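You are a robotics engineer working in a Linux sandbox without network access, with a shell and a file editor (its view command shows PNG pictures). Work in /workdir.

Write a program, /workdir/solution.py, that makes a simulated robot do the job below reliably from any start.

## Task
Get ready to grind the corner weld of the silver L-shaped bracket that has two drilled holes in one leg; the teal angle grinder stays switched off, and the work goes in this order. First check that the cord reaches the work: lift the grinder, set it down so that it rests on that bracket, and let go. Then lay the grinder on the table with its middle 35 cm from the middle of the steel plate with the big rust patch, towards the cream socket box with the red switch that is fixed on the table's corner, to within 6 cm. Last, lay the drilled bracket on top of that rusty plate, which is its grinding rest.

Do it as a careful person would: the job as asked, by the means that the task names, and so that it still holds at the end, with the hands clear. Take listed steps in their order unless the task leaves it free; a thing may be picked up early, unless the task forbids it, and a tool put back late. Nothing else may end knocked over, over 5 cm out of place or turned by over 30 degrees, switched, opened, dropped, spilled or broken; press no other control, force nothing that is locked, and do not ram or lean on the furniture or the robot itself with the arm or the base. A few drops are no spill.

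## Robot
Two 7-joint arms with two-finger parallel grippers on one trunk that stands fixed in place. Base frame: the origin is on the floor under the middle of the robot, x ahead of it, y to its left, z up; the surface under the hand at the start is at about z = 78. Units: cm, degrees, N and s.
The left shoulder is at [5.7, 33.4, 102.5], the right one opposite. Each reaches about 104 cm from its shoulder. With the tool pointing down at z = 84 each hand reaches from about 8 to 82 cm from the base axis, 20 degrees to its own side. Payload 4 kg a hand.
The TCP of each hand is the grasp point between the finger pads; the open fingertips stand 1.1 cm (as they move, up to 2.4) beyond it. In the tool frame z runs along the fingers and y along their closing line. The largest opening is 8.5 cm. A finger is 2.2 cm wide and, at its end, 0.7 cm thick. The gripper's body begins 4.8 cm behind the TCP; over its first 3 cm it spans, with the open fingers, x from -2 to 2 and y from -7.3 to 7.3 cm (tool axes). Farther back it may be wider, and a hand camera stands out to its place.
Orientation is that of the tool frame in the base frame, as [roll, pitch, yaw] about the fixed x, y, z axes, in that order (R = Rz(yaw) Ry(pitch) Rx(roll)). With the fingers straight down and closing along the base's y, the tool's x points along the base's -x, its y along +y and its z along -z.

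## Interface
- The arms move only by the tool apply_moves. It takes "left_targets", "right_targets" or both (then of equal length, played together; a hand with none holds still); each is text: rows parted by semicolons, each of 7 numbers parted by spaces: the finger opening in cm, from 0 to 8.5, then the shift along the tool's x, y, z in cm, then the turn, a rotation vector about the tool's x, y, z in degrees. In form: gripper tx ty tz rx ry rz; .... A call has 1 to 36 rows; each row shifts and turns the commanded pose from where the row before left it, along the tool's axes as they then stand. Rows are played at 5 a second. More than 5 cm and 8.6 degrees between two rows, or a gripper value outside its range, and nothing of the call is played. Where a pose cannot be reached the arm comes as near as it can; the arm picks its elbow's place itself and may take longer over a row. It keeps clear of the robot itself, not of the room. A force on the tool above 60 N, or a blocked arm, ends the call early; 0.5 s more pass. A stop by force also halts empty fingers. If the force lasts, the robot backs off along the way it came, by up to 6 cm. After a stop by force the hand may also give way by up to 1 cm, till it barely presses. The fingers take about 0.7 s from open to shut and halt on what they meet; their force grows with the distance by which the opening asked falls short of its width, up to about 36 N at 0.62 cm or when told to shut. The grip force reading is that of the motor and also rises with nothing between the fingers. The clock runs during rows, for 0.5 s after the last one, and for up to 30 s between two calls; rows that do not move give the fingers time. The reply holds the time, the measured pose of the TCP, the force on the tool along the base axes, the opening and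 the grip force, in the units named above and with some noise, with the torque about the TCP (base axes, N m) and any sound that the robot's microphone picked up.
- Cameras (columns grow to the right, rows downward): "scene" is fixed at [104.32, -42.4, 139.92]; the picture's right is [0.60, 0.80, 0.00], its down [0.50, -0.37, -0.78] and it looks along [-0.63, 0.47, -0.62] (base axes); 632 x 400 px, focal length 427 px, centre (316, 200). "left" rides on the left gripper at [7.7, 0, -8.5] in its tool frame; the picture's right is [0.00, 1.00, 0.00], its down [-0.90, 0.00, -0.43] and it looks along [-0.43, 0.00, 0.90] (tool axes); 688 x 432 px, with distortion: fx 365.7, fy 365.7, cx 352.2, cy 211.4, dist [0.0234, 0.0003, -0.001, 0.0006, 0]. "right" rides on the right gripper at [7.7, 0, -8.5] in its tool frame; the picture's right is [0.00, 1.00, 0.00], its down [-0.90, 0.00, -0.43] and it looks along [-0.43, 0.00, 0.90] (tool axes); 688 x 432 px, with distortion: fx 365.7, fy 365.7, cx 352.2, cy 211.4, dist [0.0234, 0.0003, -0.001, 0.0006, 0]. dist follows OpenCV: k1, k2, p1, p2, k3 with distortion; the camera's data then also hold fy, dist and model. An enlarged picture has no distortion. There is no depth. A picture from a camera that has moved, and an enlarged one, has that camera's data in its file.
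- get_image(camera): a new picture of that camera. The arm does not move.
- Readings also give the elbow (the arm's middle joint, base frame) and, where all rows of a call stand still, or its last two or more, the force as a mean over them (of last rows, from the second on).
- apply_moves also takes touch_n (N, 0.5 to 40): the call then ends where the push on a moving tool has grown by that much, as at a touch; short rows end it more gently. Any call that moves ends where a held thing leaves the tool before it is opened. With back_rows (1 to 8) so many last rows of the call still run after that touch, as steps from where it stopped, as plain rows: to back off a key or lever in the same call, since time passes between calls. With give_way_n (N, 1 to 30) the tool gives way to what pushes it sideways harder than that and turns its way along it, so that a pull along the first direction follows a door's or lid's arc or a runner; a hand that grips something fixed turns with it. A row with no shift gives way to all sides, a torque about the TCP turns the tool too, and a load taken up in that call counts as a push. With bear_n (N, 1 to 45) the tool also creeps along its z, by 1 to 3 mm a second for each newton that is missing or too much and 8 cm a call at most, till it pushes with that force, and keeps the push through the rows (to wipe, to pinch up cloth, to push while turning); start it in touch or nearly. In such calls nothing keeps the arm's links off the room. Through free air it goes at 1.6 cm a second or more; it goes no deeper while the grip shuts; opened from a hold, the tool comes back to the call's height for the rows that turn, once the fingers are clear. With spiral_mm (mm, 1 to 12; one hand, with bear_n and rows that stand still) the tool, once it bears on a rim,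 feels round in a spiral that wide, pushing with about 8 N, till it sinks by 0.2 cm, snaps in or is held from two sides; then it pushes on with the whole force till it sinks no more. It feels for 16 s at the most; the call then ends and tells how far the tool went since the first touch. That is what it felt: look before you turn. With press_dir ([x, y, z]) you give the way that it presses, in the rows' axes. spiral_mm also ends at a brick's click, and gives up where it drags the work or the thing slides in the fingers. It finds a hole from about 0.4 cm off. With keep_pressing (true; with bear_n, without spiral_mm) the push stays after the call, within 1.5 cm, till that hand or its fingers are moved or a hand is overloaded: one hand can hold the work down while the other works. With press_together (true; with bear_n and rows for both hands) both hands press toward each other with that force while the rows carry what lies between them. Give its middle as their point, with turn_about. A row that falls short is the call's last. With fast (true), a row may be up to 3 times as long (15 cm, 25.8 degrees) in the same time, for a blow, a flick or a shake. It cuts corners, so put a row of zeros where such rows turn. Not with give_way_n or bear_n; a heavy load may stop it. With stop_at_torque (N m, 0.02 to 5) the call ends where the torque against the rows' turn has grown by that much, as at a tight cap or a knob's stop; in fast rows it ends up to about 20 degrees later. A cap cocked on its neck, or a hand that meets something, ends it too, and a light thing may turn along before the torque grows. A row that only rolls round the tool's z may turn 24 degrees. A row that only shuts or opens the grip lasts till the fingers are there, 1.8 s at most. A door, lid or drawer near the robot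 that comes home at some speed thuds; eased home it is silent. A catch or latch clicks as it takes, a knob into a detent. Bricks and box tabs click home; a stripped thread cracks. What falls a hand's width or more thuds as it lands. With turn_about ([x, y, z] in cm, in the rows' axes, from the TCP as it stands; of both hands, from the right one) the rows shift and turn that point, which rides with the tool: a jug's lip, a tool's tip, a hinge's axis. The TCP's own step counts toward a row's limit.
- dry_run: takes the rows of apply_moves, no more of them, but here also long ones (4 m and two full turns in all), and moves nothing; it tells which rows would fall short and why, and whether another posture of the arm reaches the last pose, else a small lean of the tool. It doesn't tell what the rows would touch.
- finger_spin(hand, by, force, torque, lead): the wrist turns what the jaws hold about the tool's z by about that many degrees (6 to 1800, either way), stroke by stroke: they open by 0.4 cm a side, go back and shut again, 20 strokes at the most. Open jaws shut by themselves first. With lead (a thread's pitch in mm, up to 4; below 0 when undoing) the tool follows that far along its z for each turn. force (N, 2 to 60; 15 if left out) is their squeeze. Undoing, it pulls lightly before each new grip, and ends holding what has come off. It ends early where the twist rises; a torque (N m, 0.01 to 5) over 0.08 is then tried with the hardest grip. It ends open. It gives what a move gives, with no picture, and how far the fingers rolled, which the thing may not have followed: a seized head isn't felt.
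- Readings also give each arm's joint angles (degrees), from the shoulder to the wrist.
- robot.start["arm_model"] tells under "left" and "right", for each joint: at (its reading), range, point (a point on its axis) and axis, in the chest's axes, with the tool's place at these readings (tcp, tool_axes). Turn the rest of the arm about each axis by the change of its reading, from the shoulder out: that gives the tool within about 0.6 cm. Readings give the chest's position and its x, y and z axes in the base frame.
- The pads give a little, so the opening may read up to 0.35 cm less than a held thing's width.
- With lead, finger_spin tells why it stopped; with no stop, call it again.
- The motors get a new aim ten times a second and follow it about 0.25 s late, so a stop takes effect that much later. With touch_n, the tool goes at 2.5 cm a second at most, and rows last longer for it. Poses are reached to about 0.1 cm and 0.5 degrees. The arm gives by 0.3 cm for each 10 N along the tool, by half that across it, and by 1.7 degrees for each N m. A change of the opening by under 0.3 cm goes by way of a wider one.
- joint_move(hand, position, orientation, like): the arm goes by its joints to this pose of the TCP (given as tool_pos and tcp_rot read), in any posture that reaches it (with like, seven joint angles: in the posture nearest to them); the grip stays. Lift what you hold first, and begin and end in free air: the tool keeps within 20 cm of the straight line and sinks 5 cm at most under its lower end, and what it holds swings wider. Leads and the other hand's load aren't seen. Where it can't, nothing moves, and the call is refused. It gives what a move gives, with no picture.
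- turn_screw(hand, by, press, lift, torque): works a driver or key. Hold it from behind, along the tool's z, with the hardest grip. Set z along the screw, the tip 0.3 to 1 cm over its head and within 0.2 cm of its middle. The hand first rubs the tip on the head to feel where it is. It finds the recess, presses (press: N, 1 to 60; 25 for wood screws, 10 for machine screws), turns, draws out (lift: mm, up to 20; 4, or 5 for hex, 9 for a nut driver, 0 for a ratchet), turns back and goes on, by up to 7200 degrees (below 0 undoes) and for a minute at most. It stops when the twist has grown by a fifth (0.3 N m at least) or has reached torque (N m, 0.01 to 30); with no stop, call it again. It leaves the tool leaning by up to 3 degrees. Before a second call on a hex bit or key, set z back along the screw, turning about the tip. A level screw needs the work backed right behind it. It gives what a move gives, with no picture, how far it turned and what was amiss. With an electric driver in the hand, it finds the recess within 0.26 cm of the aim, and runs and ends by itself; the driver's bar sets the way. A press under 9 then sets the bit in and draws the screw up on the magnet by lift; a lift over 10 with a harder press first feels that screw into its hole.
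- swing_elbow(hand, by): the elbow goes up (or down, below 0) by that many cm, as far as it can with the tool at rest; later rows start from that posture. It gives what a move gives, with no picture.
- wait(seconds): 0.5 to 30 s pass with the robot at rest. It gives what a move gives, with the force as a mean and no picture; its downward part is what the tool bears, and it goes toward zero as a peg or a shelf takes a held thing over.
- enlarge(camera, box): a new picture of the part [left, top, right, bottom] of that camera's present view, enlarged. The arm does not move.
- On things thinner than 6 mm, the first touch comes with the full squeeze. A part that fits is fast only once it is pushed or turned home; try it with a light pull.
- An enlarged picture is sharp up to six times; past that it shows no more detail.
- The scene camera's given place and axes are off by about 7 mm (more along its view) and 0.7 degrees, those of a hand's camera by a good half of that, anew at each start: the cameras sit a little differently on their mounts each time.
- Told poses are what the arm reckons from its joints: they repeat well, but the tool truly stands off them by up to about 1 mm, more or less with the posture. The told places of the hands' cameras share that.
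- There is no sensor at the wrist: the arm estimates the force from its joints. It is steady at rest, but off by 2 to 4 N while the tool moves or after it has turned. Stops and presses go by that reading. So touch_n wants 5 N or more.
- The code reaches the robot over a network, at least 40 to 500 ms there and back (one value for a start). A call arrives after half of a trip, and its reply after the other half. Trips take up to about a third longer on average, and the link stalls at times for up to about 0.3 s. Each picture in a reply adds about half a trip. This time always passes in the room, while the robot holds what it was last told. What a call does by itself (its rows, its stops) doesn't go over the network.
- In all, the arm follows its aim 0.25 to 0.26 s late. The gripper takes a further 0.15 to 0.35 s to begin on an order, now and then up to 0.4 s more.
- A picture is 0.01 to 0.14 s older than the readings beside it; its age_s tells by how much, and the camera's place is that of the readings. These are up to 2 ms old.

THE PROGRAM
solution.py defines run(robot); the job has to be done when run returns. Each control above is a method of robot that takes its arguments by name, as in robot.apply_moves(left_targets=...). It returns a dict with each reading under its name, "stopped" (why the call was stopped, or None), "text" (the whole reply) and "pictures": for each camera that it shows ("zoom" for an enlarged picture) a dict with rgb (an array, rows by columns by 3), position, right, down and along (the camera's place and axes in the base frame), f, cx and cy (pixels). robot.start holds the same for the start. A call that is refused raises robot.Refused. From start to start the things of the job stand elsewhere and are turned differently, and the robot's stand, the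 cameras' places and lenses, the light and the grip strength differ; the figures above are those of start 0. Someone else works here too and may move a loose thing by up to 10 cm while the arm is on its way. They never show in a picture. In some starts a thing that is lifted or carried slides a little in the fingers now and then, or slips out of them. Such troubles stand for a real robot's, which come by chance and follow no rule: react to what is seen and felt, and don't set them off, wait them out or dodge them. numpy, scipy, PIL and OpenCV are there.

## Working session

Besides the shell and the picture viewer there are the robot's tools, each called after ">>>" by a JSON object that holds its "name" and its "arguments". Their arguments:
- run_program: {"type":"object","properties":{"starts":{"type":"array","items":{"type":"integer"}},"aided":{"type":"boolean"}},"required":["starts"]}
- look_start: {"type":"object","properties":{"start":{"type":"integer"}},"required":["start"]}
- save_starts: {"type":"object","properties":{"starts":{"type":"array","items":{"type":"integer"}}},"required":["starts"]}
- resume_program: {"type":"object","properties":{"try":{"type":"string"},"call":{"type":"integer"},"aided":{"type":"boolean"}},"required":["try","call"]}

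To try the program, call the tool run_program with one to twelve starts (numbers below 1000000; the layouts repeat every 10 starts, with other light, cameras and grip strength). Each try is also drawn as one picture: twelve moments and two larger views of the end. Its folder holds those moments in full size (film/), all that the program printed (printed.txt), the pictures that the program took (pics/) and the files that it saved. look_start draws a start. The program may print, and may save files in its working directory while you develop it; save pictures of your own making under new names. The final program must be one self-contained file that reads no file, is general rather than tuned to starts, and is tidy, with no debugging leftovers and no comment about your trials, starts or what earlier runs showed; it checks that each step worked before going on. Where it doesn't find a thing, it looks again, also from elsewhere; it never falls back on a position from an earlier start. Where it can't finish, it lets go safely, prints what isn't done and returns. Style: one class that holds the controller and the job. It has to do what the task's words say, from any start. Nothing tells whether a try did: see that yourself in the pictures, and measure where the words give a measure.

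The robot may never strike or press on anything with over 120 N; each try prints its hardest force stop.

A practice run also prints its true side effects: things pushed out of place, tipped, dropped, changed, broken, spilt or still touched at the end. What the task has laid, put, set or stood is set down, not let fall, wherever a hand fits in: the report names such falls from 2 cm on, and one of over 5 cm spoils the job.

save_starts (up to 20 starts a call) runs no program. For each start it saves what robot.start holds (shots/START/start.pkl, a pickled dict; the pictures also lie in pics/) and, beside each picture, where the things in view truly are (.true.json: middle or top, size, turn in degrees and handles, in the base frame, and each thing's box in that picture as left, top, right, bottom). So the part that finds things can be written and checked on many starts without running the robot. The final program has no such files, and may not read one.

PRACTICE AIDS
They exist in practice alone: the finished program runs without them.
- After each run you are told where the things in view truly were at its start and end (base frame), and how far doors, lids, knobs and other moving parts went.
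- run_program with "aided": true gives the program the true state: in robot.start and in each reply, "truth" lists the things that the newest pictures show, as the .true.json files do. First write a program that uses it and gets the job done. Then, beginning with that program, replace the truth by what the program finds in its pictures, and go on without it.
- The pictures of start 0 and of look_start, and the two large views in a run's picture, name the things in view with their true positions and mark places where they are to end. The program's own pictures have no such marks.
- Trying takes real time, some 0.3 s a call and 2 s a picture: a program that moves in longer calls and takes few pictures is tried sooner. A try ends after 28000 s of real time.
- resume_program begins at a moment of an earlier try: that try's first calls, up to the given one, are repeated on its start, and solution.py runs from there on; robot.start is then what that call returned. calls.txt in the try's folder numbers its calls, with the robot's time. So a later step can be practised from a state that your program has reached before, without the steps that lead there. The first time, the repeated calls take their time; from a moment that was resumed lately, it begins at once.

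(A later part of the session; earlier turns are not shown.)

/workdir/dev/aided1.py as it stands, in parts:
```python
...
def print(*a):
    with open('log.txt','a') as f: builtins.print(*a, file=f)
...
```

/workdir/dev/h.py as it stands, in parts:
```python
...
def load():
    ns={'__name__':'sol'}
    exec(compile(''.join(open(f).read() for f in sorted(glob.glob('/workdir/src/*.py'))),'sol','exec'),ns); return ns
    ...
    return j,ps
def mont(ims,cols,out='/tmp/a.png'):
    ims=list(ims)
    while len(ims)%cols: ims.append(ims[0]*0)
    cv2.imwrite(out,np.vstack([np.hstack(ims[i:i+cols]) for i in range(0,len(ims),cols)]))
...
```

>>> {"name": "run_program", "arguments": {"starts": [600,601,602,603,604,605,606,607,608,609]}}

```text
start 600: the program ran to its end; ended at 373 s after 157 calls; force stops 0; side effects: none; picture: runs/038_start600/film.png
truly, at the start (base frame, cm): angle grinder middle [66.9, -15.7, 81.3], turned -82.0 degrees; drilled steel bracket middle [33.5, 10.0, 79.3], turned -83.0 degrees; work table top [60.0, 5.0, 78.0], turned -90.0 degrees; rusty base plate middle [57.3, 18.1, 78.4], turned -90.0 degrees; coarse grinding disc middle [68.5, -27.0, 86.3], turned -82.0 degrees; grinder switch middle [63.9, -18.3, 81.0], slid to -0.0 (shut 0.0, open 1.0); weld spatter middle [38.0, 35.9, 78.1], turned -130.0 degrees; steel bracket middle [50.7, 39.1, 79.3], turned -83.0 degrees; fine grinding disc middle [50.0, -55.0, 78.9], turned -90.0 degrees
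truly, at the end (base frame, cm): angle grinder middle [72.0, -13.7, 81.3], turned -26.0 degrees; drilled steel bracket middle [60.2, 14.6, 80.0], turned 1.0 degrees; work table top [60.0, 5.0, 78.0], turned -90.0 degrees; rusty base plate middle [57.3, 18.1, 78.4], turned -90.0 degrees; steel bracket middle [50.7, 39.1, 79.3], turned -83.0 degrees; fine grinding disc middle [50.0, -55.0, 78.9], turned -90.0 degrees; weld spatter middle [38.0, 35.9, 78.1], turned -130.0 degrees; steel bracket middle [52.0, 63.9, 79.3], turned -70.0 degrees
truly, parts that move: grinder switch slides from 0 (shut) to 10 (open) mm: -0 at the start, -0 to -0 on the way, -0 at the end
The job is done.

start 601: the program ran to its end; ended at 439 s after 223 calls; force stops 0; side effects: none; picture: runs/038_start601/film.png
truly, at the start (base frame, cm): angle grinder middle [79.5, -20.0, 81.3], turned 177.0 degrees; drilled steel bracket middle [33.5, 15.0, 79.3], turned -83.0 degrees; work table top [60.0, 10.0, 78.0], turned -90.0 degrees; rusty base plate middle [57.1, 17.4, 78.4], turned -90.0 degrees; fine grinding disc middle [50.0, -50.0, 78.9], turned -90.0 degrees; fibre sanding disc middle [71.2, -53.5, 78.1], turned -90.0 degrees; weld spatter middle [38.0, 40.9, 78.1], turned -130.0 degrees; fibre sanding disc middle [73.2, -48.2, 78.2], turned -60.0 degrees; fibre sanding disc middle [74.0, -49.1, 78.4], turned -20.0 degrees; steel bracket middle [50.7, 44.1, 79.3], turned -83.0 degrees
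truly, at the end (base frame, cm): angle grinder middle [73.4, -14.1, 81.3], turned -25.0 degrees; drilled steel bracket middle [60.0, 13.8, 80.0], turned 0.0 degrees; work table top [60.0, 10.0, 78.0], turned -90.0 degrees; rusty base plate middle [57.1, 17.4, 78.4], turned -90.0 degrees; steel bracket middle [50.7, 44.1, 79.3], turned -83.0 degrees; fine grinding disc middle [50.0, -50.0, 78.9], turned -90.0 degrees; weld spatter middle [38.0, 40.9, 78.1], turned -130.0 degrees; steel bracket middle [52.0, 68.9, 79.3], turned -70.0 degrees
truly, parts that move: grinder switch slides from 0 (shut) to 10 (open) mm: -0 at the start, -0 to -0 on the way, -0 at the end; socket switch turns from -10 (shut) to 10 (open) degrees: 10 at the start, 10 to 10 on the way, 10 at the end
The job is done.

start 602: the program ran to its end; ended at 545 s after 261 calls; force stops 0; side effects: none; picture: runs/038_start602/film.png
truly, at the start (base frame, cm): angle grinder middle [64.1, -23.1, 81.3], turned 141.0 degrees; drilled steel bracket middle [43.5, 10.0, 79.3], turned -83.0 degrees; work table top [70.0, 5.0, 78.0], turned -90.0 degrees; rusty base plate middle [75.3, 7.2, 78.4], turned -90.0 degrees; weld spatter middle [48.0, 35.9, 78.1], turned -130.0 degrees; coarse grinding disc middle [55.3, -15.9, 86.3], turned 141.0 degrees; steel bracket middle [60.7, 39.1, 79.3], turned -83.0 degrees; grinder switch middle [64.5, -19.2, 81.0], slid to -0.0 (shut 0.0, open 1.0); fine grinding disc middle [60.0, -55.0, 78.9], turned -90.0 degrees
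truly, at the end (base frame, cm): angle grinder middle [89.4, -24.7, 81.3], turned 1.0 degrees; drilled steel bracket middle [78.2, 3.5, 80.0], turned 0.0 degrees; work table top [70.0, 5.0, 78.0], turned -90.0 degrees; rusty base plate middle [75.3, 7.2, 78.4], turned -90.0 degrees; steel bracket middle [60.7, 39.1, 79.3], turned -83.0 degrees; fine grinding disc middle [60.0, -55.0, 78.9], turned -90.0 degrees; steel bracket middle [62.0, 63.9, 79.3], turned -70.0 degrees
truly, parts that move: grinder switch slides from 0 (shut) to 10 (open) mm: -0 at the start, -0 to -0 on the way, -0 at the end
The job is done.

start 603: the program ran to its end; ended at 448 s after 230 calls; force stops 0; side effects: none; picture: runs/038_start603/film.png
truly, at the start (base frame, cm): angle grinder middle [70.2, -28.1, 81.3], turned 57.0 degrees; drilled steel bracket middle [38.5, 10.0, 79.3], turned -83.0 degrees; work table top [65.0, 5.0, 78.0], turned -90.0 degrees; rusty base plate middle [62.1, 14.6, 78.4], turned -90.0 degrees; fine grinding disc middle [55.0, -55.0, 78.9], turned -90.0 degrees; weld spatter middle [42.9, 35.9, 78.1], turned -130.0 degrees; steel bracket middle [55.7, 39.1, 79.3], turned -83.0 degrees; fibre sanding disc middle [76.2, -58.4, 78.1], turned -90.0 degrees
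truly, at the end (base frame, cm): angle grinder middle [78.0, -16.9, 81.3], turned -28.0 degrees; drilled steel bracket middle [64.9, 11.0, 80.0], turned 0.0 degrees; work table top [65.0, 5.0, 78.0], turned -90.0 degrees; rusty base plate middle [62.1, 14.6, 78.4], turned -90.0 degrees; steel bracket middle [55.7, 39.1, 79.3], turned -83.0 degrees; weld spatter middle [42.9, 35.9, 78.1], turned -130.0 degrees; fine grinding disc middle [55.0, -55.0, 78.9], turned -90.0 degrees; steel bracket middle [56.9, 63.9, 79.3], turned -70.0 degrees
truly, parts that move: grinder switch slides from 0 (shut) to 10 (open) mm: -0 at the start, -0 to -0 on the way, -0 at the end; spindle lock button slides from 0 (shut) to 4 (open) mm: -0 at the start, -0 to -0 on the way, -0 at the end
The job is done.

start 604: the program ran to its end; ended at 440 s after 219 calls; force stops 0; side effects: none; picture: runs/038_start604/film.png
truly, at the start (base frame, cm): angle grinder middle [65.0, -21.6, 81.3], turned 70.0 degrees; drilled steel bracket middle [43.5, 10.0, 79.3], turned -83.0 degrees; work table top [70.0, 5.0, 78.0], turned -90.0 degrees; rusty base plate middle [64.6, 12.7, 78.4], turned -90.0 degrees; weld spatter middle [48.0, 35.9, 78.1], turned -130.0 degrees; coarse grinding disc middle [68.9, -10.8, 86.3], turned 70.0 degrees; grinder switch middle [68.9, -20.6, 81.0], slid to -0.0 (shut 0.0, open 1.0); steel bracket middle [60.7, 39.1, 79.3], turned -83.0 degrees; spindle lock button middle [67.9, -11.0, 78.8], slid to -0.0 (shut 0.0, open 0.4); fine grinding disc middle [60.0, -55.0, 78.9], turned -90.0 degrees
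truly, at the end (base frame, cm): angle grinder middle [81.6, -18.0, 81.3], turned -1.0 degrees; drilled steel bracket middle [67.6, 9.4, 80.0], turned 1.0 degrees; work table top [70.0, 5.0, 78.0], turned -90.0 degrees; rusty base plate middle [64.6, 12.7, 78.4], turned -90.0 degrees; steel bracket middle [60.7, 39.1, 79.3], turned -83.0 degrees; weld spatter middle [48.0, 35.9, 78.1], turned -130.0 degrees; fine grinding disc middle [60.0, -55.0, 78.9], turned -90.0 degrees; steel bracket middle [62.0, 63.9, 79.3], turned -70.0 degrees
truly, parts that move: grinder switch slides from 0 (shut) to 10 (open) mm: -0 at the start, -0 to -0 on the way, -0 at the end; spindle lock button slides from 0 (shut) to 4 (open) mm: -0 at the start, -0 to -0 on the way, -0 at the end
The job is done.

start 605: the program ran to its end; ended at 480 s after 229 calls; force stops 0; side effects: none; picture: runs/038_start605/film.png
truly, at the start (base frame, cm): angle grinder middle [65.4, -34.8, 81.3], turned 9.0 degrees; drilled steel bracket middle [38.5, 10.0, 79.3], turned -83.0 degrees; work table top [65.0, 5.0, 78.0], turned -90.0 degrees; rusty base plate middle [68.0, 13.0, 78.4], turned -90.0 degrees; weld spatter middle [43.0, 35.9, 78.1], turned -130.0 degrees; grinder switch middle [68.1, -37.8, 81.0], slid to -0.0 (shut 0.0, open 1.0); coarse grinding disc middle [76.7, -33.1, 86.3], turned 9.0 degrees; steel bracket middle [55.7, 39.1, 79.3], turned -83.0 degrees; fine grinding disc middle [55.0, -55.0, 78.9], turned -90.0 degrees
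truly, at the end (base frame, cm): angle grinder middle [82.1, -18.8, 81.3], turned 0.0 degrees; drilled steel bracket middle [70.9, 9.6, 80.0], turned 0.0 degrees; work table top [65.0, 5.0, 78.0], turned -90.0 degrees; rusty base plate middle [68.0, 13.0, 78.4], turned -90.0 degrees; steel bracket middle [55.7, 39.1, 79.3], turned -83.0 degrees; weld spatter middle [43.0, 35.9, 78.1], turned -130.0 degrees; fine grinding disc middle [55.0, -55.0, 78.9], turned -90.0 degrees; steel bracket middle [57.0, 63.9, 79.3], turned -70.0 degrees
truly, parts that move: grinder switch slides from 0 (shut) to 10 (open) mm: -0 at the start, -0 to -0 on the way, -0 at the end
The job is done.

start 606: the program ran to its end; ended at 392 s after 206 calls; force stops 0; side effects: none; picture: runs/038_start606/film.png
truly, at the start (base frame, cm): angle grinder middle [37.8, -45.8, 81.3], turned 91.0 degrees; drilled steel bracket middle [33.5, 10.0, 79.3], turned -83.0 degrees; work table top [60.0, 5.0, 78.0], turned -90.0 degrees; rusty base plate middle [64.8, 3.4, 78.4], turned -90.0 degrees; coarse grinding disc middle [37.6, -34.5, 86.3], turned 91.0 degrees; grinder switch middle [41.1, -43.6, 81.0], slid to -0.0 (shut 0.0, open 1.0); fine grinding disc middle [50.0, -55.0, 78.9], turned -90.0 degrees; fibre sanding disc middle [73.2, -53.2, 78.2], turned -60.0 degrees; fibre sanding disc middle [74.0, -54.1, 78.4], turned -20.0 degrees; fibre sanding disc middle [71.2, -58.5, 78.1], turned -90.0 degrees; small bolt middle [83.5, -45.0, 78.4], turned -90.0 degrees; steel bracket middle [50.7, 39.1, 79.3], turned -83.0 degrees; small bolt middle [87.5, -45.0, 78.4], turned -90.0 degrees
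truly, at the end (base frame, cm): angle grinder middle [79.8, -28.6, 81.3], turned -26.0 degrees; drilled steel bracket middle [67.8, -0.1, 80.0], turned 0.0 degrees; work table top [60.0, 5.0, 78.0], turned -90.0 degrees; rusty base plate middle [64.8, 3.4, 78.4], turned -90.0 degrees; steel bracket middle [50.7, 39.1, 79.3], turned -83.0 degrees; fine grinding disc middle [50.0, -55.0, 78.9], turned -90.0 degrees; weld spatter middle [38.0, 35.9, 78.1], turned -130.0 degrees; steel bracket middle [52.0, 63.9, 79.3], turned -70.0 degrees
truly, parts that move: grinder switch slides from 0 (shut) to 10 (open) mm: -0 at the start, -0 to -0 on the way, -0 at the end; socket switch turns from -10 (shut) to 10 (open) degrees: 10 at the start, 10 to 10 on the way, 10 at the end
The job is done.

start 607: the program ran to its end; ended at 499 s after 261 calls; force stops 0; side effects: none; picture: runs/038_start607/film.png
truly, at the start (base frame, cm): angle grinder middle [64.9, -21.4, 81.3], turned 82.0 degrees; drilled steel bracket middle [38.5, 10.0, 79.3], turned -83.0 degrees; work table top [65.0, 5.0, 78.0], turned -90.0 degrees; rusty base plate middle [67.3, 9.8, 78.4], turned -90.0 degrees; coarse grinding disc middle [66.4, -10.1, 86.3], turned 82.0 degrees; grinder switch middle [68.5, -19.6, 81.0], slid to -0.0 (shut 0.0, open 1.0); weld spatter middle [43.0, 35.9, 78.1], turned -130.0 degrees; fine grinding disc middle [55.0, -55.0, 78.9], turned -90.0 degrees; steel bracket middle [55.7, 39.1, 79.3], turned -83.0 degrees; weld spatter middle [41.1, 48.5, 78.1], turned -170.0 degrees
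truly, at the end (base frame, cm): angle grinder middle [82.3, -22.1, 81.3], turned -1.0 degrees; drilled steel bracket middle [70.2, 6.2, 80.0], turned 0.0 degrees; work table top [65.0, 5.0, 78.0], turned -90.0 degrees; rusty base plate middle [67.3, 9.8, 78.4], turned -90.0 degrees; steel bracket middle [55.7, 39.1, 79.3], turned -83.0 degrees; weld spatter middle [43.0, 35.9, 78.1], turned -130.0 degrees; fine grinding disc middle [55.0, -55.0, 78.9], turned -90.0 degrees; steel bracket middle [57.0, 63.9, 79.3], turned -70.0 degrees
truly, parts that move: grinder switch slides from 0 (shut) to 10 (open) mm: -0 at the start, -0 to -0 on the way, -0 at the end
The job is done.

start 608: the program ran to its end; ended at 492 s after 240 calls; force stops 0; side effects: none; picture: runs/038_start608/film.png
truly, at the start (base frame, cm): angle grinder middle [28.7, -29.3, 81.3], turned 84.0 degrees; drilled steel bracket middle [33.5, 15.0, 79.3], turned -83.0 degrees; work table top [60.0, 10.0, 78.0], turned -90.0 degrees; rusty base plate middle [57.5, 8.8, 78.4], turned -90.0 degrees; coarse grinding disc middle [30.0, -17.9, 86.3], turned 84.0 degrees; grinder switch middle [32.3, -27.5, 81.0], slid to -0.0 (shut 0.0, open 1.0); fine grinding disc middle [50.0, -50.0, 78.9], turned -90.0 degrees; weld spatter middle [38.0, 40.9, 78.1], turned -130.0 degrees; fibre sanding disc middle [73.2, -48.2, 78.2], turned -60.0 degrees; fibre sanding disc middle [74.0, -49.1, 78.4], turned -20.0 degrees; fibre sanding disc middle [71.2, -53.5, 78.1], turned -90.0 degrees; steel bracket middle [50.7, 44.1, 79.3], turned -83.0 degrees; small bolt middle [83.5, -40.0, 78.4], turned -90.0 degrees
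truly, at the end (base frame, cm): angle grinder middle [74.7, -21.2, 81.3], turned -2.0 degrees; drilled steel bracket middle [60.3, 5.1, 80.0], turned 0.0 degrees; work table top [60.0, 10.0, 78.0], turned -90.0 degrees; rusty base plate middle [57.5, 8.8, 78.4], turned -90.0 degrees; steel bracket middle [50.7, 44.1, 79.3], turned -83.0 degrees; fine grinding disc middle [50.0, -50.0, 78.9], turned -90.0 degrees; weld spatter middle [38.0, 40.9, 78.1], turned -130.0 degrees; steel bracket middle [52.0, 68.9, 79.3], turned -70.0 degrees
truly, parts that move: grinder switch slides from 0 (shut) to 10 (open) mm: -0 at the start, -0 to -0 on the way, -0 at the end; socket switch turns from -10 (shut) to 10 (open) degrees: 10 at the start, 10 to 10 on the way, 10 at the end
The job is done.

start 609: the program ran to its end; ended at 395 s after 212 calls; force stops 0; side effects: none; picture: runs/038_start609/film.png
truly, at the start (base frame, cm): angle grinder middle [65.0, -33.1, 81.3], turned -156.0 degrees; drilled steel bracket middle [43.5, 10.0, 79.3], turned -83.0 degrees; work table top [70.0, 5.0, 78.0], turned -90.0 degrees; rusty base plate middle [68.8, 5.3, 78.4], turned -90.0 degrees; fine grinding disc middle [60.0, -55.0, 78.9], turned -90.0 degrees; coarse grinding disc middle [54.6, -37.8, 86.3], turned -156.0 degrees; weld spatter middle [48.0, 35.9, 78.1], turned -130.0 degrees; spindle lock button middle [55.4, -38.4, 78.8], slid to -0.0 (shut 0.0, open 0.4)
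truly, at the end (base frame, cm): angle grinder middle [85.4, -25.4, 81.3], turned 0.0 degrees; drilled steel bracket middle [71.8, 1.9, 80.0], turned 0.0 degrees; work table top [70.0, 5.0, 78.0], turned -90.0 degrees; rusty base plate middle [68.8, 5.3, 78.4], turned -90.0 degrees; steel bracket middle [60.7, 39.1, 79.3], turned -83.0 degrees; weld spatter middle [48.0, 35.9, 78.1], turned -130.0 degrees; fine grinding disc middle [60.0, -55.0, 78.9], turned -90.0 degrees; steel bracket middle [62.0, 63.9, 79.3], turned -70.0 degrees
truly, parts that move: spindle lock button slides from 0 (shut) to 4 (open) mm: -0 at the start, -0 to -0 on the way, -0 at the end; grinder switch slides from 0 (shut) to 10 (open) mm: -0 at the start, -0 to -0 on the way, -0 at the end
The job is done.
```

```bash
cd /workdir; cp solution.py solution_final_038.py; python3 - <<'E'
import numpy as np
R={600:((72.0,-13.7),(57.3,18.1),(60,5)),601:((73.4,-14.1),(57.1,17.4),(60,10)),602:((89.4,-24.7),(75.3,7.2),(70,5)),603:((78,-16.9),(62.1,14.6),(65,5)),604:((81.6,-18),(64.6,12.7),(70,5)),605:((82.1,-18.8),(68,13),(65,5)),606:((79.8,-28.6),(64.8,3.4),(60,5)),607:((82.3,-22.1),(67.3,9.8),(65,5)),608:((74.7,-21.2),(57.5,8.8),(60,10)),609:((85.4,-25.4),(68.8,5.3),(70,5))}
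for s,(g,p,t) in R.items():
    g,p,t=map(np.array,(g,p,t)); b=t+[36,-68.2]; spot=p+35*(b-p)/np.linalg.norm(b-p)
    print(s,'from plate %.1f'%np.linalg.norm(g-p),'off line-to-box spot %.1f'%np.linalg.norm(g-spot),'off drawn mark %.1f'%np.linalg.norm(g-p-[15.6,-31.3]))
E
ls runs/038_start602/pics | head -30; ls runs/038_start602/pics | wc -l; for s in 600 601 602 603 604 605 606 607 608 609; do echo -n "$s legs(dry runs) $(grep -c dry_run runs/038_start$s/calls.txt): "; awk '{c=substr($4,1,1); printf "%s", c}' runs/038_start$s/calls.txt | cut -c24- | sed 's/d/ |d/g'; done
```

```text
600 from plate 35.0 off line-to-box spot 0.4 off drawn mark 1.0
601 from plate 35.5 off line-to-box spot 0.5 off drawn mark 0.7
602 from plate 34.9 off line-to-box spot 0.2 off drawn mark 1.6
603 from plate 35.3 off line-to-box spot 0.3 off drawn mark 0.4
604 from plate 35.1 off line-to-box spot 0.2 off drawn mark 1.5
605 from plate 34.8 off line-to-box spot 0.4 off drawn mark 1.6
606 from plate 35.3 off line-to-box spot 0.3 off drawn mark 0.9
607 from plate 35.3 off line-to-box spot 0.4 off drawn mark 0.8
608 from plate 34.6 off line-to-box spot 0.4 off drawn mark 2.1
609 from plate 34.9 off line-to-box spot 0.1 off drawn mark 1.2
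000_left.json
000_left.png
000_right.json
000_right.png
000_scene.json
000_scene.png
002_right.json
002_right.png
005_right.json
005_right.png
008_right.json
008_right.png
010_right.json
010_right.png
013_right.json
013_right.png
018_left.json
018_left.png
021_left.json
021_left.png
024_left.json
024_left.png
026_left.json
026_left.png
029_left.json
029_left.png
032_right.json
032_right.png
033_left.json
033_left.png
204
600 legs(dry runs) 3: ggjgggag |daaggaaaaaaggaaggaaggaawawawaaaaagggwjgggag |daaggaaaggaaaggaaaaawawawaaaaagggjjgggag |daaggaaagggaagggaaaaaaagggaawawaaaaagggjggg
601 legs(dry runs) 5: ggjgggag |daaggaaaaaaaaaaaawaaaaagggjjgggag |daaggaaaggaaaggaaggaawawawawaaaaagggwjgggag |daaggaaaggaaaggaawawawaaaaagggjjgggag |daaggaaaggaaggaaaawawawawawaaaaagggjjgggag |daaggaaagggaaaaaaaagggaawaaaaagggjggg
602 legs(dry runs) 7: gggjgggag |daaggaaaaaaggaaaaaaaaaaaggaawawawaaaaagggjjgggag |daaggaaaggaaaggaawawaaaaagggwjgggag |daaggaaawawaaaaagggjgggag |daaggaaaggawaaaaagggjgggag |daaggaaaggaggaaaawaaaaagggjjgggag |daaggaaaawaaaaagggjjgggag |daaggaaagggaaaaaagggaawawaaaaagggjggg
603 legs(dry runs) 5: ggjgggag |daaggaaaaggaaaaaaaggsaawawawaaaaagggjjgggag |daaggaaaggaaggaawawawaaaaagggwjgggag |daaggaaaggaaggaawawawaaaaagggjjgggag |daaggaaaggaaggaaaawawawawawaaaaagggjgggag |daaggaaagggaagggaaaaaaagggaawawaaaaagggjggg
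604 legs(dry runs) 5: gggjgggag |daaggaaaaggaaaaaaaasaggaawawawaaasaagggjjgggag |daaggaaaggaaggaawawawaaaaagggwjgggag |daaggaaaggaaggaawaaaaagggjjgggag |daaggaaaggaaggaaaaawawaaaaagggjgggag |daaggaaagggaaaaaaaagggaawaaaaagggjggg
605 legs(dry runs) 5: ggjgggag |daaggaaaggaaaasaggaawawawaaaaagggjjgggag |daaggaaaggaaggaawawawawaaaaagggwjgggag |daaggaaaggaaggaawawawaaaaagggjjgggag |daaggaaaggaaggaaaaawawawawaaaaagggjjgggag |daaggaaagggaagggaaaaaaagggaawawaaaaagggjggg
606 legs(dry runs) 4: gggjgggag |daaggaaaggaaaaaaaaaaggaawawawaaaaagggjjgggag |dsaaggaaaggaaggaaaggaawawawaaaaagggwjjgggsag |dsaaggaaaggaaaaggaaaawawawawawawaaaaagggjgggag |daaggaaagggaaagggaaaaagggaawaaaaagggjggg
607 legs(dry runs) 6: gggjgggag |daaggaaaaaawaaaaagggjgggag |daaggaaaggaaaaaaaaaggaawawawaaaaagggjjgggag |daaggaaaggaaaggaawawawaaaaagggwjgggag |daaggaaaggaaaggaawawawaaasaagggjjgggag |daaggaaaggaaggaaaaawawawawawawaaaaagggjgggag |daaggaaagggaagggaaaaaaagggaawaaaaagggjggg
608 legs(dry runs) 6: ggjgggag |daaggaaawaaaaagggjjgggsag |daaggaaaggaaaaaaaaaawasaaaagggjgggag |daaggaaaggsaaaggaawawawaaaaagggwjgggag |daaggaaaggasaggsaawawawaaaaagggjjgggag |daaggaaaggaaaggaaaawaaaaagggjjgggag |daaggaaagggaaaaaaaagggaawaaaaagggjggg
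609 legs(dry runs) 5: gggjgggag |daaggaaaaaaawaaaaagggjjgggag |daaggaaaaaggaaggaaaaggaawawawaaaaagggwjgggag |daaggaaaggaaggaawawawaaaaagggjjgggag |daaggaaaggaaaggaaaaawaaaaagggjgggag |daaggaaagggaaaaaaaagggaawaaaaagggjggg
```

```bash
cd /workdir && cat > dev/rest.py <<'E'
# rest.py NNN : for each start, the pictures taken after the grinder was let go on the bracket, and the last ones
import sys,glob,json,re,numpy as np,cv2
out=[]
def crop(f,P,r):
    j=json.load(open(f[:-4]+'.json')); im=cv2.imread(f)
    d=np.array(P)-j['position']; c=np.array([d@j['right'],d@j['down'],d@j['along']])
    u=j['f']*c[:2]/c[2]+[j['cx'],j['cy']]; s=j['f']*r/c[2]
    k=160/s; M=np.array([[k,0,160-k*u[0]],[0,k,130-k*u[1]]])
    return cv2.warpAffine(im,M,(320,260),flags=cv2.INTER_CUBIC)
for d in sorted(glob.glob('runs/%s_start*'%sys.argv[1])):
    calls=[l.split() for l in open(d+'/calls.txt') if l.strip()]
    seq=''.join(c[3][0] for c in calls); i=seq.index('gggw')
    pics=sorted(f for f in glob.glob(d+'/pics/*.png') if '/000_' not in f)
    print(d,len(pics),seq.count('g'))
    n=seq[:i].count('g'); three=pics[n:n+3]
    lay=int(d[-1]); bx={0:33.5,1:33.5,2:43.5,3:38.5,4:43.5,5:38.5,6:33.5,7:38.5,8:33.5,9:43.5}[lay]; by=15 if lay in(1,8) else 10
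    t=np.hstack([crop(f,[bx+5,by+2,82],24) for f in (three[0],three[2])])
    cv2.putText(t,d[-3:],(4,18),0,.6,(0,255,255),2); out.append(t)
out+= [np.zeros_like(out[0])]*(len(out)%2)
cv2.imwrite('/tmp/a.png',np.vstack([np.hstack(out[i:i+2]) for i in range(0,len(out),2)]))
E
cat runs/038_start602/pics/002_right.json | head -c 600; python3 dev/rest.py 038
```

```text
{"position": [32.39, -27.38, 127.04], "right": [0.495, 0.8688, -0.0031], "down": [0.8543, -0.4862, 0.1836], "along": [0.158, -0.0935, -0.983], "f": 365.7, "cx": 352.2, "cy": 211.4, "fy": 365.7, "dist": [0.0234, 0.0003, -0.001, 0.0006, 0], "model": "radial", "age_s": 0.025}runs/038_start600 62 62
runs/038_start601 81 81
runs/038_start602 99 99
runs/038_start603 86 86
runs/038_start604 83 83
runs/038_start605 86 86
runs/038_start606 75 75
runs/038_start607 95 95
runs/038_start608 90 90
runs/038_start609 81 81
```

View /tmp/a.png

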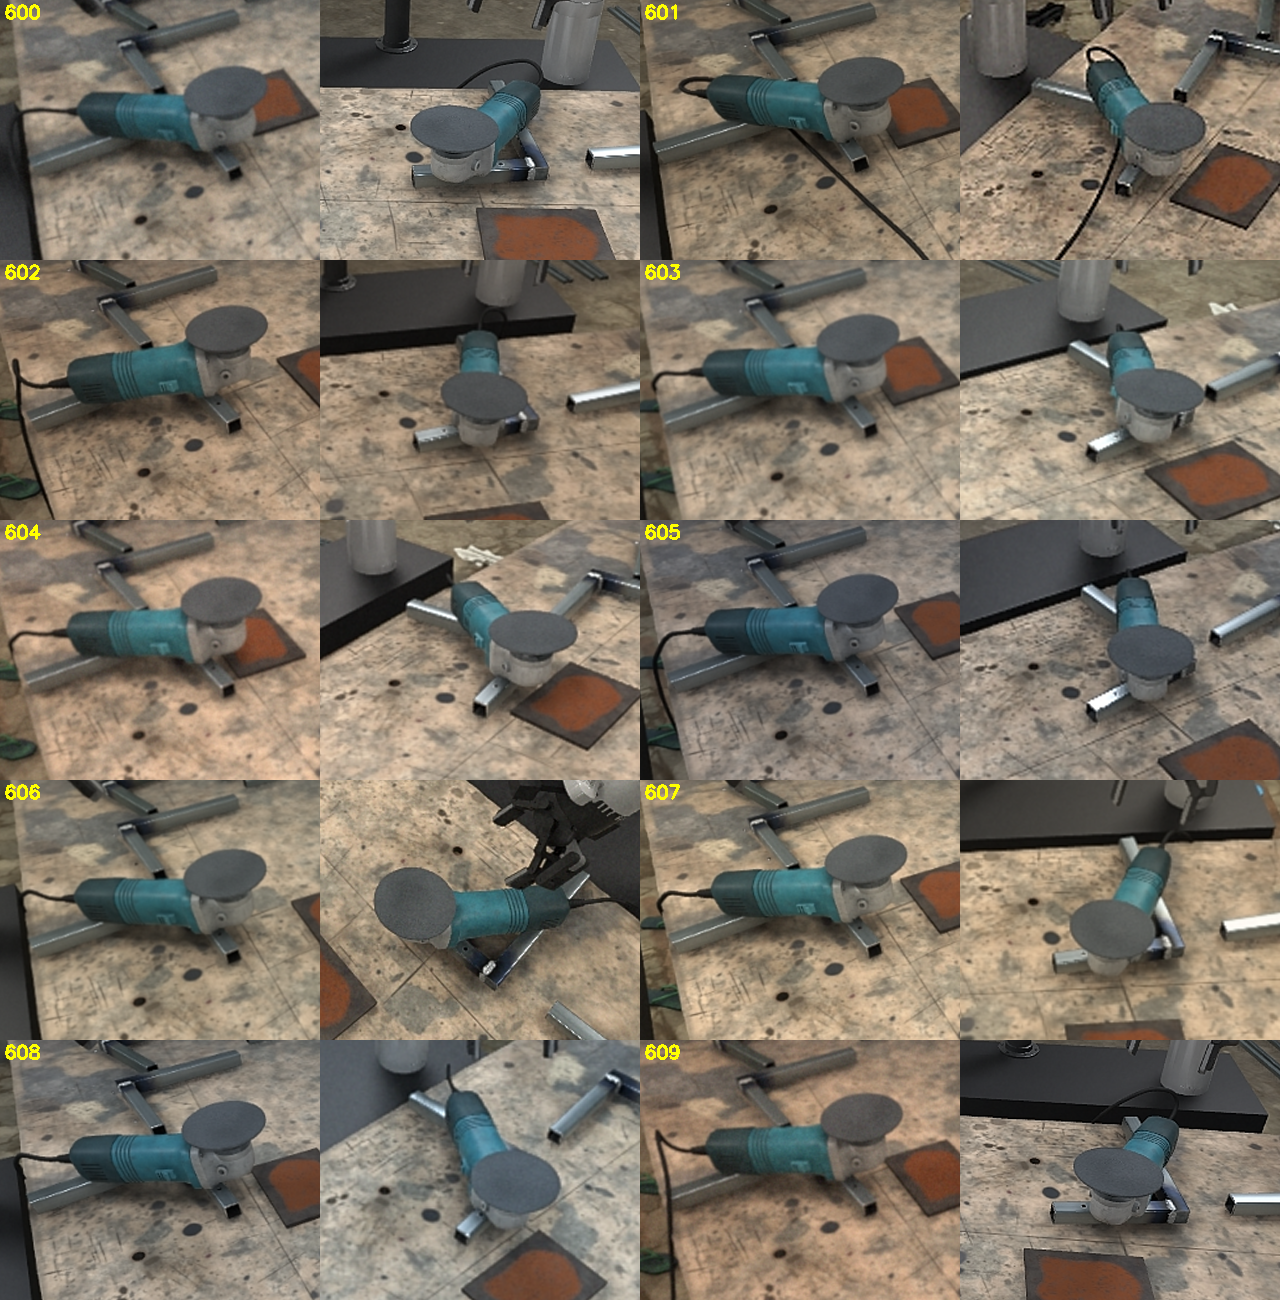

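View /workdir/runs/038_start602/film.png

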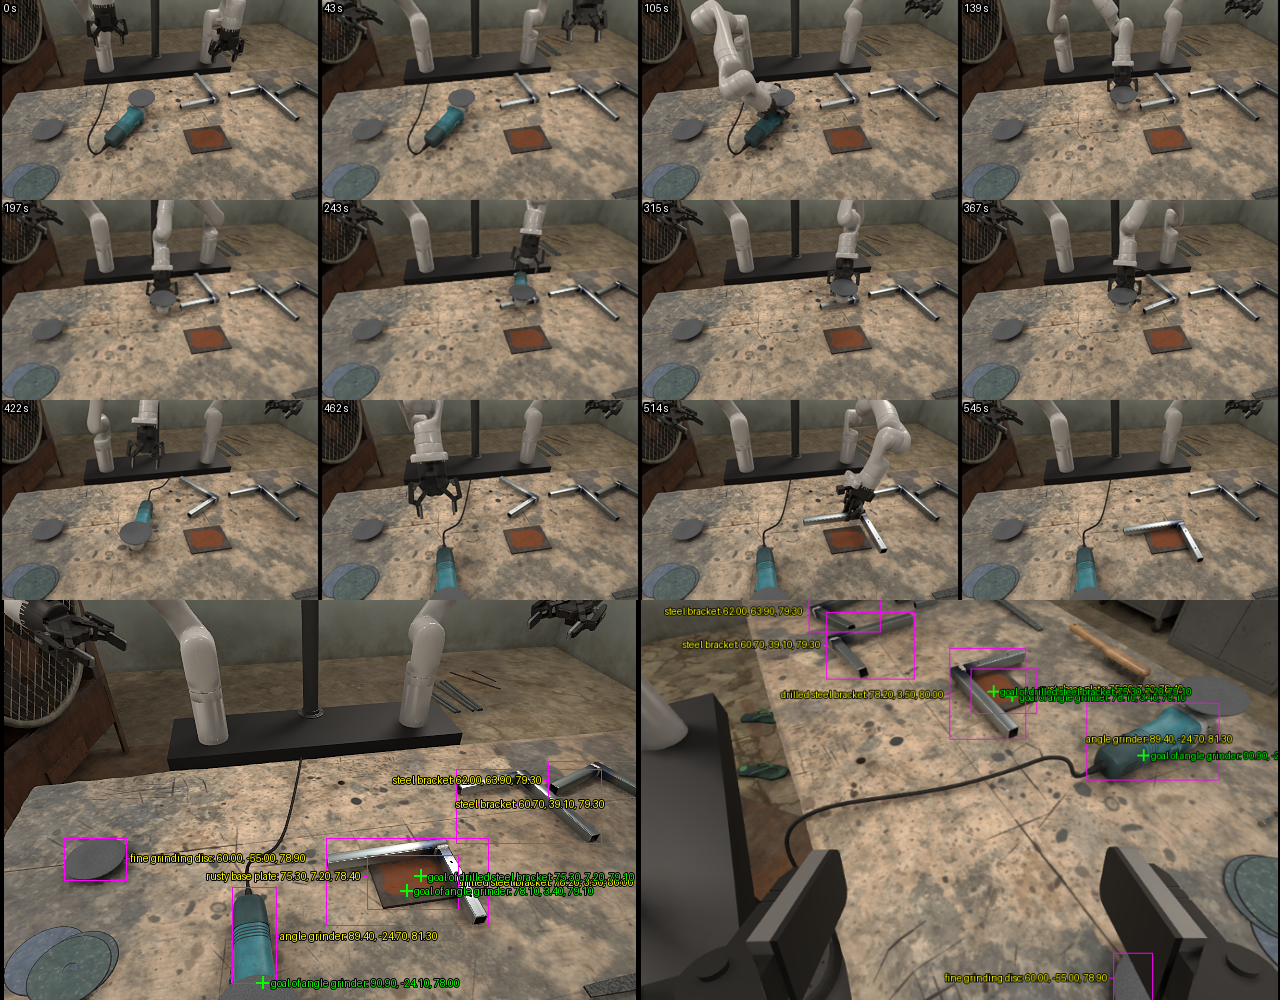

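```bash
cd /workdir && cat > /tmp/s.py <<'E'
import glob,json,numpy as np,cv2
def crop(f,P,r):
    j=json.load(open(f[:-4]+'.json')); im=cv2.imread(f)
    d=np.array(P)-j['position']; c=np.array([d@j['right'],d@j['down'],d@j['along']])
    u=j['f']*c[:2]/c[2]+[j['cx'],j['cy']]; s=j['f']*r/c[2]
    k=130/s; M=np.array([[k,0,130-k*u[0]],[0,k,115-k*u[1]]])
    return cv2.warpAffine(im,M,(260,230),flags=cv2.INTER_CUBIC)
rows=[]
for s,legs,cam,P,r in((602,(3,4),'right',[48,12,82],24),(602,(3,4),'scene',[48,12,82],24),(607,(1,2),'scene',[60,-18,82],26),(608,(1,2),'left',[33,-17,82],30),(608,(1,2),'scene',[33,-17,82],30)):
    d='runs/038_start%d'%s
    calls=[l.split() for l in open(d+'/calls.txt') if l.strip()]
    pics=iter(sorted(f for f in glob.glob(d+'/pics/*.png') if '/000_' not in f))
    leg=0; t=[]
    for c in calls:
        leg+=c[3]=='dry_run'
        if leg in legs and cam=='scene': print(c[0],c[1],c[3][:1],end=' | ')
        if c[3]=='get_image':
            f=next(pics)
            if leg in legs and cam in f:
                im=crop(f,P,r); cv2.putText(im,'%d #%s %ss'%(s,c[0],c[1]),(3,15),0,.5,(0,255,255),2); t.append(im)
    print()
    t=(t+[np.zeros_like(t[0])]*5)[:5]; rows.append(np.hstack(t))
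cv2.imwrite('/tmp/a.png',np.vstack(rows))
E
python3 /tmp/s.py; grep -h -v -E '^[0-9]+ [0-9.]+ s [a-z_]+$' runs/038_*/calls.txt | head
```

```text
116 257.7 d | 117 259.5 a | 118 265.1 a | 119 265.4 g | 120 265.8 g | 121 268.3 a | 122 270.2 a | 123 271.7 a | 124 273.0 w | 125 274.0 a | 126 275.3 w | 127 277.5 a | 128 279.1 a | 129 282.2 a | 130 284.2 a | 131 285.6 a | 132 286.0 g | 133 286.5 g | 134 286.9 g | 135 296.0 j | 136 296.3 g | 137 296.8 g | 138 297.3 g | 139 299.4 a | 140 299.8 g | 141 300.3 d | 142 302.0 a | 143 307.4 a | 144 307.7 g | 145 308.1 g | 146 310.7 a | 147 312.5 a | 148 314.2 a | 149 314.5 g | 150 315.0 g | 151 319.4 a | 152 320.8 w | 153 323.9 a | 154 325.2 a | 155 328.8 a | 156 330.8 a | 157 332.1 a | 158 332.4 g | 159 332.8 g | 160 333.3 g | 161 341.8 j | 162 342.1 g | 163 342.6 g | 164 343.1 g | 165 345.2 a | 166 345.5 g | 
33 91.8 d | 34 93.1 a | 35 98.4 a | 36 98.6 g | 37 99.0 g | 38 101.4 a | 39 102.7 a | 40 103.8 a | 41 106.3 a | 42 107.8 a | 43 110.2 a | 44 111.4 w | 45 113.9 a | 46 115.2 a | 47 118.1 a | 48 120.0 a | 49 121.5 a | 50 121.7 g | 51 122.1 g | 52 122.4 g | 53 125.3 j | 54 125.5 g | 55 125.9 g | 56 126.2 g | 57 128.4 a | 58 128.6 g | 59 129.1 d | 60 130.6 a | 61 135.9 a | 62 136.1 g | 63 136.4 g | 64 138.5 a | 65 140.2 a | 66 142.0 a | 67 142.2 g | 68 142.5 g | 69 145.1 a | 70 147.5 a | 71 149.3 a | 72 151.0 a | 73 153.6 a | 74 157.1 a | 75 159.6 a | 76 161.3 a | 77 162.6 a | 78 162.8 g | 79 163.1 g | 80 164.4 a | 81 167.9 a | 82 169.1 w | 83 170.0 a | 84 171.2 w | 85 172.2 a | 86 173.4 w | 87 176.0 a | 88 177.5 a | 89 180.6 a | 90 182.7 a | 91 185.1 a | 92 185.3 g | 93 185.7 g | 94 186.0 g | 95 199.0 j | 96 208.8 j | 97 209.0 g | 98 209.4 g | 99 209.7 g | 100 212.0 a | 101 212.2 g | 

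32 96.2 d | 33 97.7 a | 34 102.9 a | 35 103.0 g | 36 103.2 g | 37 105.1 a | 38 111.1 a | 39 113.5 a | 40 114.6 w | 41 116.7 a | 42 117.5 a | 43 120.3 a | 44 122.1 a | 45 123.7 a | 46 123.8 g | 47 124.0 g | 48 124.2 g | 49 140.4 j | 50 154.4 j | 51 154.5 g | 52 154.7 g | 53 154.8 g | 54 156.6 s | 55 158.2 a | 56 158.3 g | 57 158.6 d | 58 159.8 a | 59 165.0 a | 60 165.1 g | 61 165.3 g | 62 167.2 a | 63 168.8 a | 64 170.9 a | 65 171.0 g | 66 171.2 g | 67 173.1 a | 68 174.9 a | 69 176.5 a | 70 178.5 a | 71 180.3 a | 72 182.1 a | 73 183.9 a | 74 186.0 a | 75 187.7 a | 76 189.8 a | 77 190.9 w | 78 194.5 a | 79 196.8 s | 80 198.0 a | 81 202.0 a | 82 203.8 a | 83 205.0 a | 84 205.1 g | 85 205.3 g | 86 205.5 g | 87 214.6 j | 88 214.7 g | 89 214.8 g | 90 215.0 g | 91 217.2 a | 92 217.3 g | 
```

View /tmp/a.png

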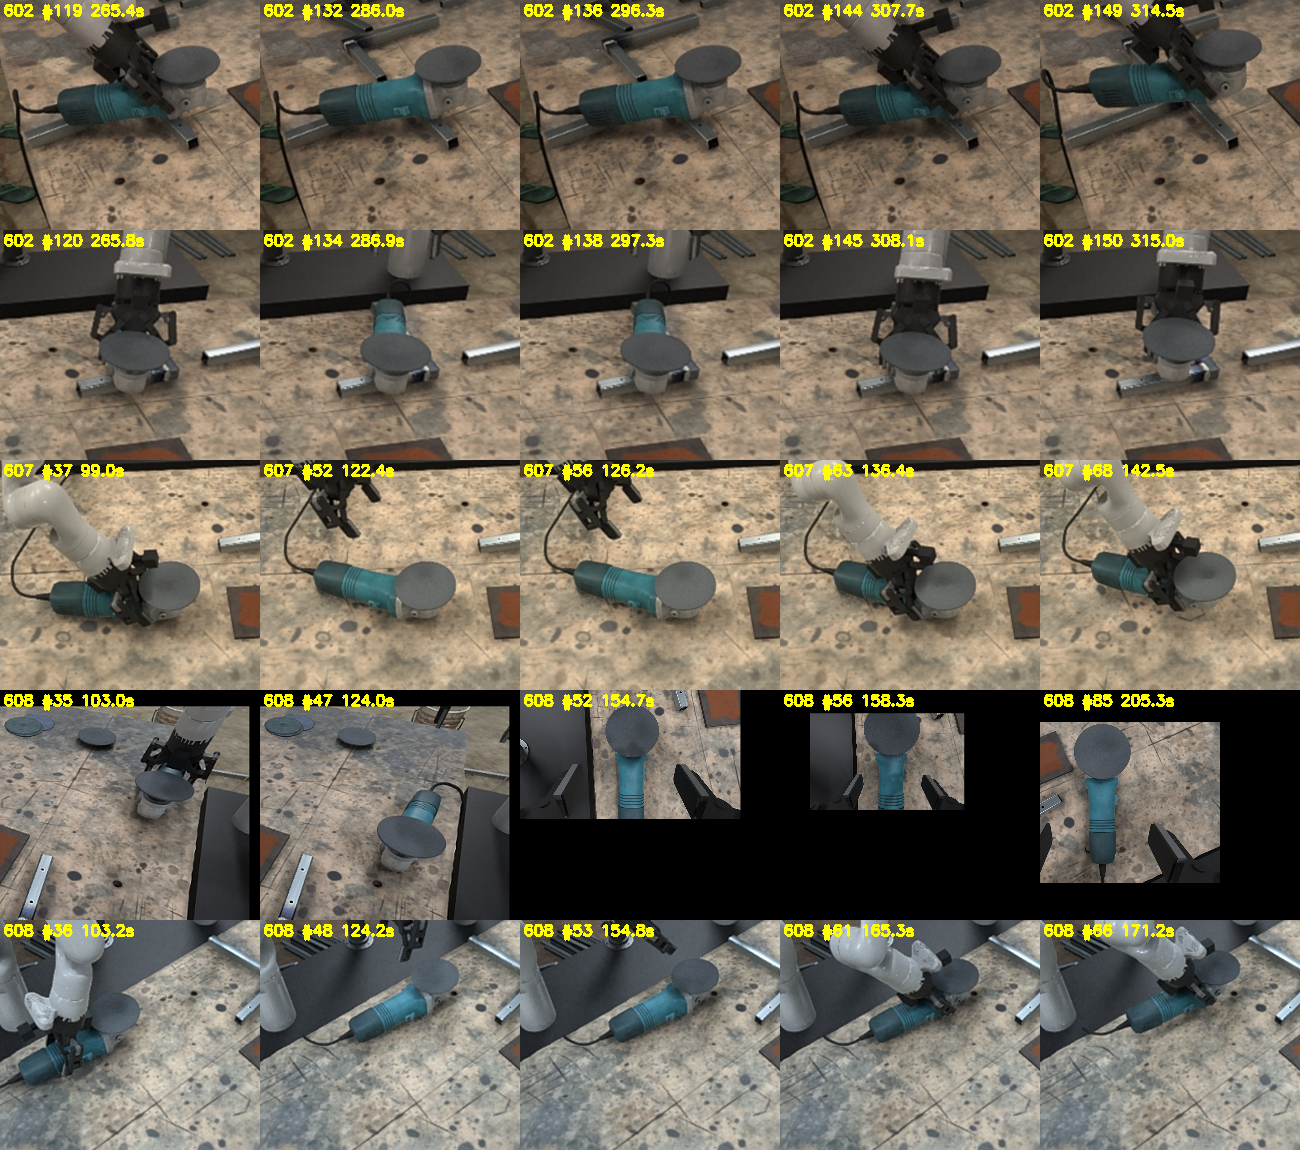

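```bash
cd /workdir && cat > solution.py <<'E'
def run(robot):
    s = robot.start
    print(s.get("stopped"), s.get("heard"))
    for h in ("left", "right"):
        print(h, s[h + "_tool_pos"], s[h + "_contact_force"], s[h + "_gripper_width"], s[h + "_grasp_force"])
    r = robot.get_image(camera="scene")
    print([(o["name"], o["centre"], o["yaw"]) for o in r["truth"] if o["name"] in ("angle grinder", "drilled steel bracket")])
E
```

```text
(no output)
```

>>> {"name": "resume_program", "arguments": {"try": "038_start602", "call": 123, "aided": true}}

```text
start 602: the program ran to its end; ended at 272 s after 1 calls; force stops 0; side effects: grinder is still touched; grinder/cap is still touched; picture: runs/039_start602/film.png
truly, at the start (base frame, cm): angle grinder middle [64.1, -23.1, 81.3], turned 141.0 degrees; drilled steel bracket middle [43.5, 10.0, 79.3], turned -83.0 degrees; work table top [70.0, 5.0, 78.0], turned -90.0 degrees; rusty base plate middle [75.3, 7.2, 78.4], turned -90.0 degrees; weld spatter middle [48.0, 35.9, 78.1], turned -130.0 degrees; coarse grinding disc middle [55.3, -15.9, 86.3], turned 141.0 degrees; steel bracket middle [60.7, 39.1, 79.3], turned -83.0 degrees; grinder switch middle [64.5, -19.2, 81.0], slid to -0.0 (shut 0.0, open 1.0); fine grinding disc middle [60.0, -55.0, 78.9], turned -90.0 degrees
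truly, at the end (base frame, cm): angle grinder middle [48.5, 13.2, 87.3], turned -19.0 degrees; drilled steel bracket middle [43.5, 10.0, 79.3], turned -83.0 degrees; work table top [70.0, 5.0, 78.0], turned -90.0 degrees; rusty base plate middle [75.3, 7.2, 78.4], turned -90.0 degrees; coarse grinding disc middle [59.5, 9.3, 91.6], turned -19.0 degrees; grinder switch middle [49.5, 9.3, 86.8], slid to 0.0 (shut 0.0, open 1.0); weld spatter middle [48.0, 35.9, 78.1], turned -130.0 degrees; steel bracket middle [60.7, 39.1, 79.3], turned -83.0 degrees; fine grinding disc middle [60.0, -55.0, 78.9], turned -90.0 degrees
truly, parts that move: grinder switch slides from 0 (shut) to 10 (open) mm: -0 at the start, -0 to -0 on the way, 0 at the end
None None
left [55.72, 10.63, 87.24] [-4.1, 1.1, -20.7] 7.6 30.6
right [40.02, -46.98, 113.89] [-0.4, -0.5, -2.6] 8.52 0.1
[('angle grinder', [48.5, 13.1, 87.3], -19.0), ('drilled steel bracket', [43.5, 10.0, 79.3], -83.0)]
```

>>> {"name": "resume_program", "arguments": {"try": "038_start602", "call": 151, "aided": true}}

```text
start 602: the program ran to its end; ended at 326 s after 1 calls; force stops 0; side effects: grinder is still touched; picture: runs/040_start602/film.png
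truly, at the start (base frame, cm): angle grinder middle [64.1, -23.1, 81.3], turned 141.0 degrees; drilled steel bracket middle [43.5, 10.0, 79.3], turned -83.0 degrees; work table top [70.0, 5.0, 78.0], turned -90.0 degrees; rusty base plate middle [75.3, 7.2, 78.4], turned -90.0 degrees; weld spatter middle [48.0, 35.9, 78.1], turned -130.0 degrees; coarse grinding disc middle [55.3, -15.9, 86.3], turned 141.0 degrees; steel bracket middle [60.7, 39.1, 79.3], turned -83.0 degrees; grinder switch middle [64.5, -19.2, 81.0], slid to -0.0 (shut 0.0, open 1.0); fine grinding disc middle [60.0, -55.0, 78.9], turned -90.0 degrees
truly, at the end (base frame, cm): angle grinder middle [51.3, -2.0, 85.1], turned -14.0 degrees; drilled steel bracket middle [45.9, 7.7, 79.3], turned -68.0 degrees; work table top [70.0, 5.0, 78.0], turned -90.0 degrees; rusty base plate middle [75.3, 7.2, 78.4], turned -90.0 degrees; grinder switch middle [52.7, -5.8, 85.2], slid to 0.0 (shut 0.0, open 1.0); coarse grinding disc middle [61.4, -4.5, 92.0], turned -14.0 degrees; fine grinding disc middle [60.0, -55.0, 78.9], turned -90.0 degrees
truly, parts that move: grinder switch slides from 0 (shut) to 10 (open) mm: -0 at the start, -0 to 0.2 on the way, 0 at the end
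None None
left [54.87, -2.51, 88.56] [0.3, 1.6, -15.9] 7.08 29.0
right [40.02, -46.99, 113.88] [-0.7, -0.3, -3.1] 8.52 0.1
[('angle grinder', [51.3, -2.0, 85.1], -14.0), ('drilled steel bracket', [45.9, 7.7, 79.3], -68.0)]
```

>>> {"name": "resume_program", "arguments": {"try": "038_start607", "call": 43, "aided": true}}

```text
start 607: the program ran to its end; ended at 111 s after 1 calls; force stops 0; side effects: grinder is still touched; picture: runs/041_start607/film.png
truly, at the start (base frame, cm): angle grinder middle [64.9, -21.4, 81.3], turned 82.0 degrees; drilled steel bracket middle [38.5, 10.0, 79.3], turned -83.0 degrees; work table top [65.0, 5.0, 78.0], turned -90.0 degrees; rusty base plate middle [67.3, 9.8, 78.4], turned -90.0 degrees; coarse grinding disc middle [66.4, -10.1, 86.3], turned 82.0 degrees; grinder switch middle [68.5, -19.6, 81.0], slid to -0.0 (shut 0.0, open 1.0); weld spatter middle [43.0, 35.9, 78.1], turned -130.0 degrees; fine grinding disc middle [55.0, -55.0, 78.9], turned -90.0 degrees; steel bracket middle [55.7, 39.1, 79.3], turned -83.0 degrees; weld spatter middle [41.1, 48.5, 78.1], turned -170.0 degrees
truly, at the end (base frame, cm): angle grinder middle [62.0, -21.3, 81.3], turned 67.0 degrees; drilled steel bracket middle [38.5, 10.0, 79.3], turned -83.0 degrees; work table top [65.0, 5.0, 78.0], turned -90.0 degrees; rusty base plate middle [67.3, 9.8, 78.4], turned -90.0 degrees; coarse grinding disc middle [66.4, -10.8, 86.3], turned 67.0 degrees; weld spatter middle [41.1, 48.5, 78.1], turned -170.0 degrees; steel bracket middle [55.7, 39.1, 79.3], turned -83.0 degrees; weld spatter middle [43.0, 35.9, 78.1], turned -130.0 degrees; fibre sanding disc middle [78.2, -53.2, 78.2], turned -60.0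 degrees; steel bracket middle [57.0, 63.9, 79.3], turned -70.0 degrees; fine grinding disc middle [55.0, -55.0, 78.9], turned -90.0 degrees; fibre sanding disc middle [79.0, -54.1, 78.4], turned -20.0 degrees
truly, parts that move: grinder switch slides from 0 (shut) to 10 (open) mm: -0 at the start, -0 to -0 on the way, -0 at the end
stopped in row 8 (right hand): the force on the tool changed by as much as was asked; the commanded pose now lies on the row's line, as far along as the tool got None
left [40.01, 47.02, 113.98] [-0.6, -1.8, -3.7] 8.51 0.1
right [64.84, -14.55, 82.97] [-1.0, -0.7, -3.2] 7.62 27.4
[('angle grinder', [62.0, -21.3, 81.3], 67.0), ('drilled steel bracket', [38.5, 10.0, 79.3], -83.0)]
```

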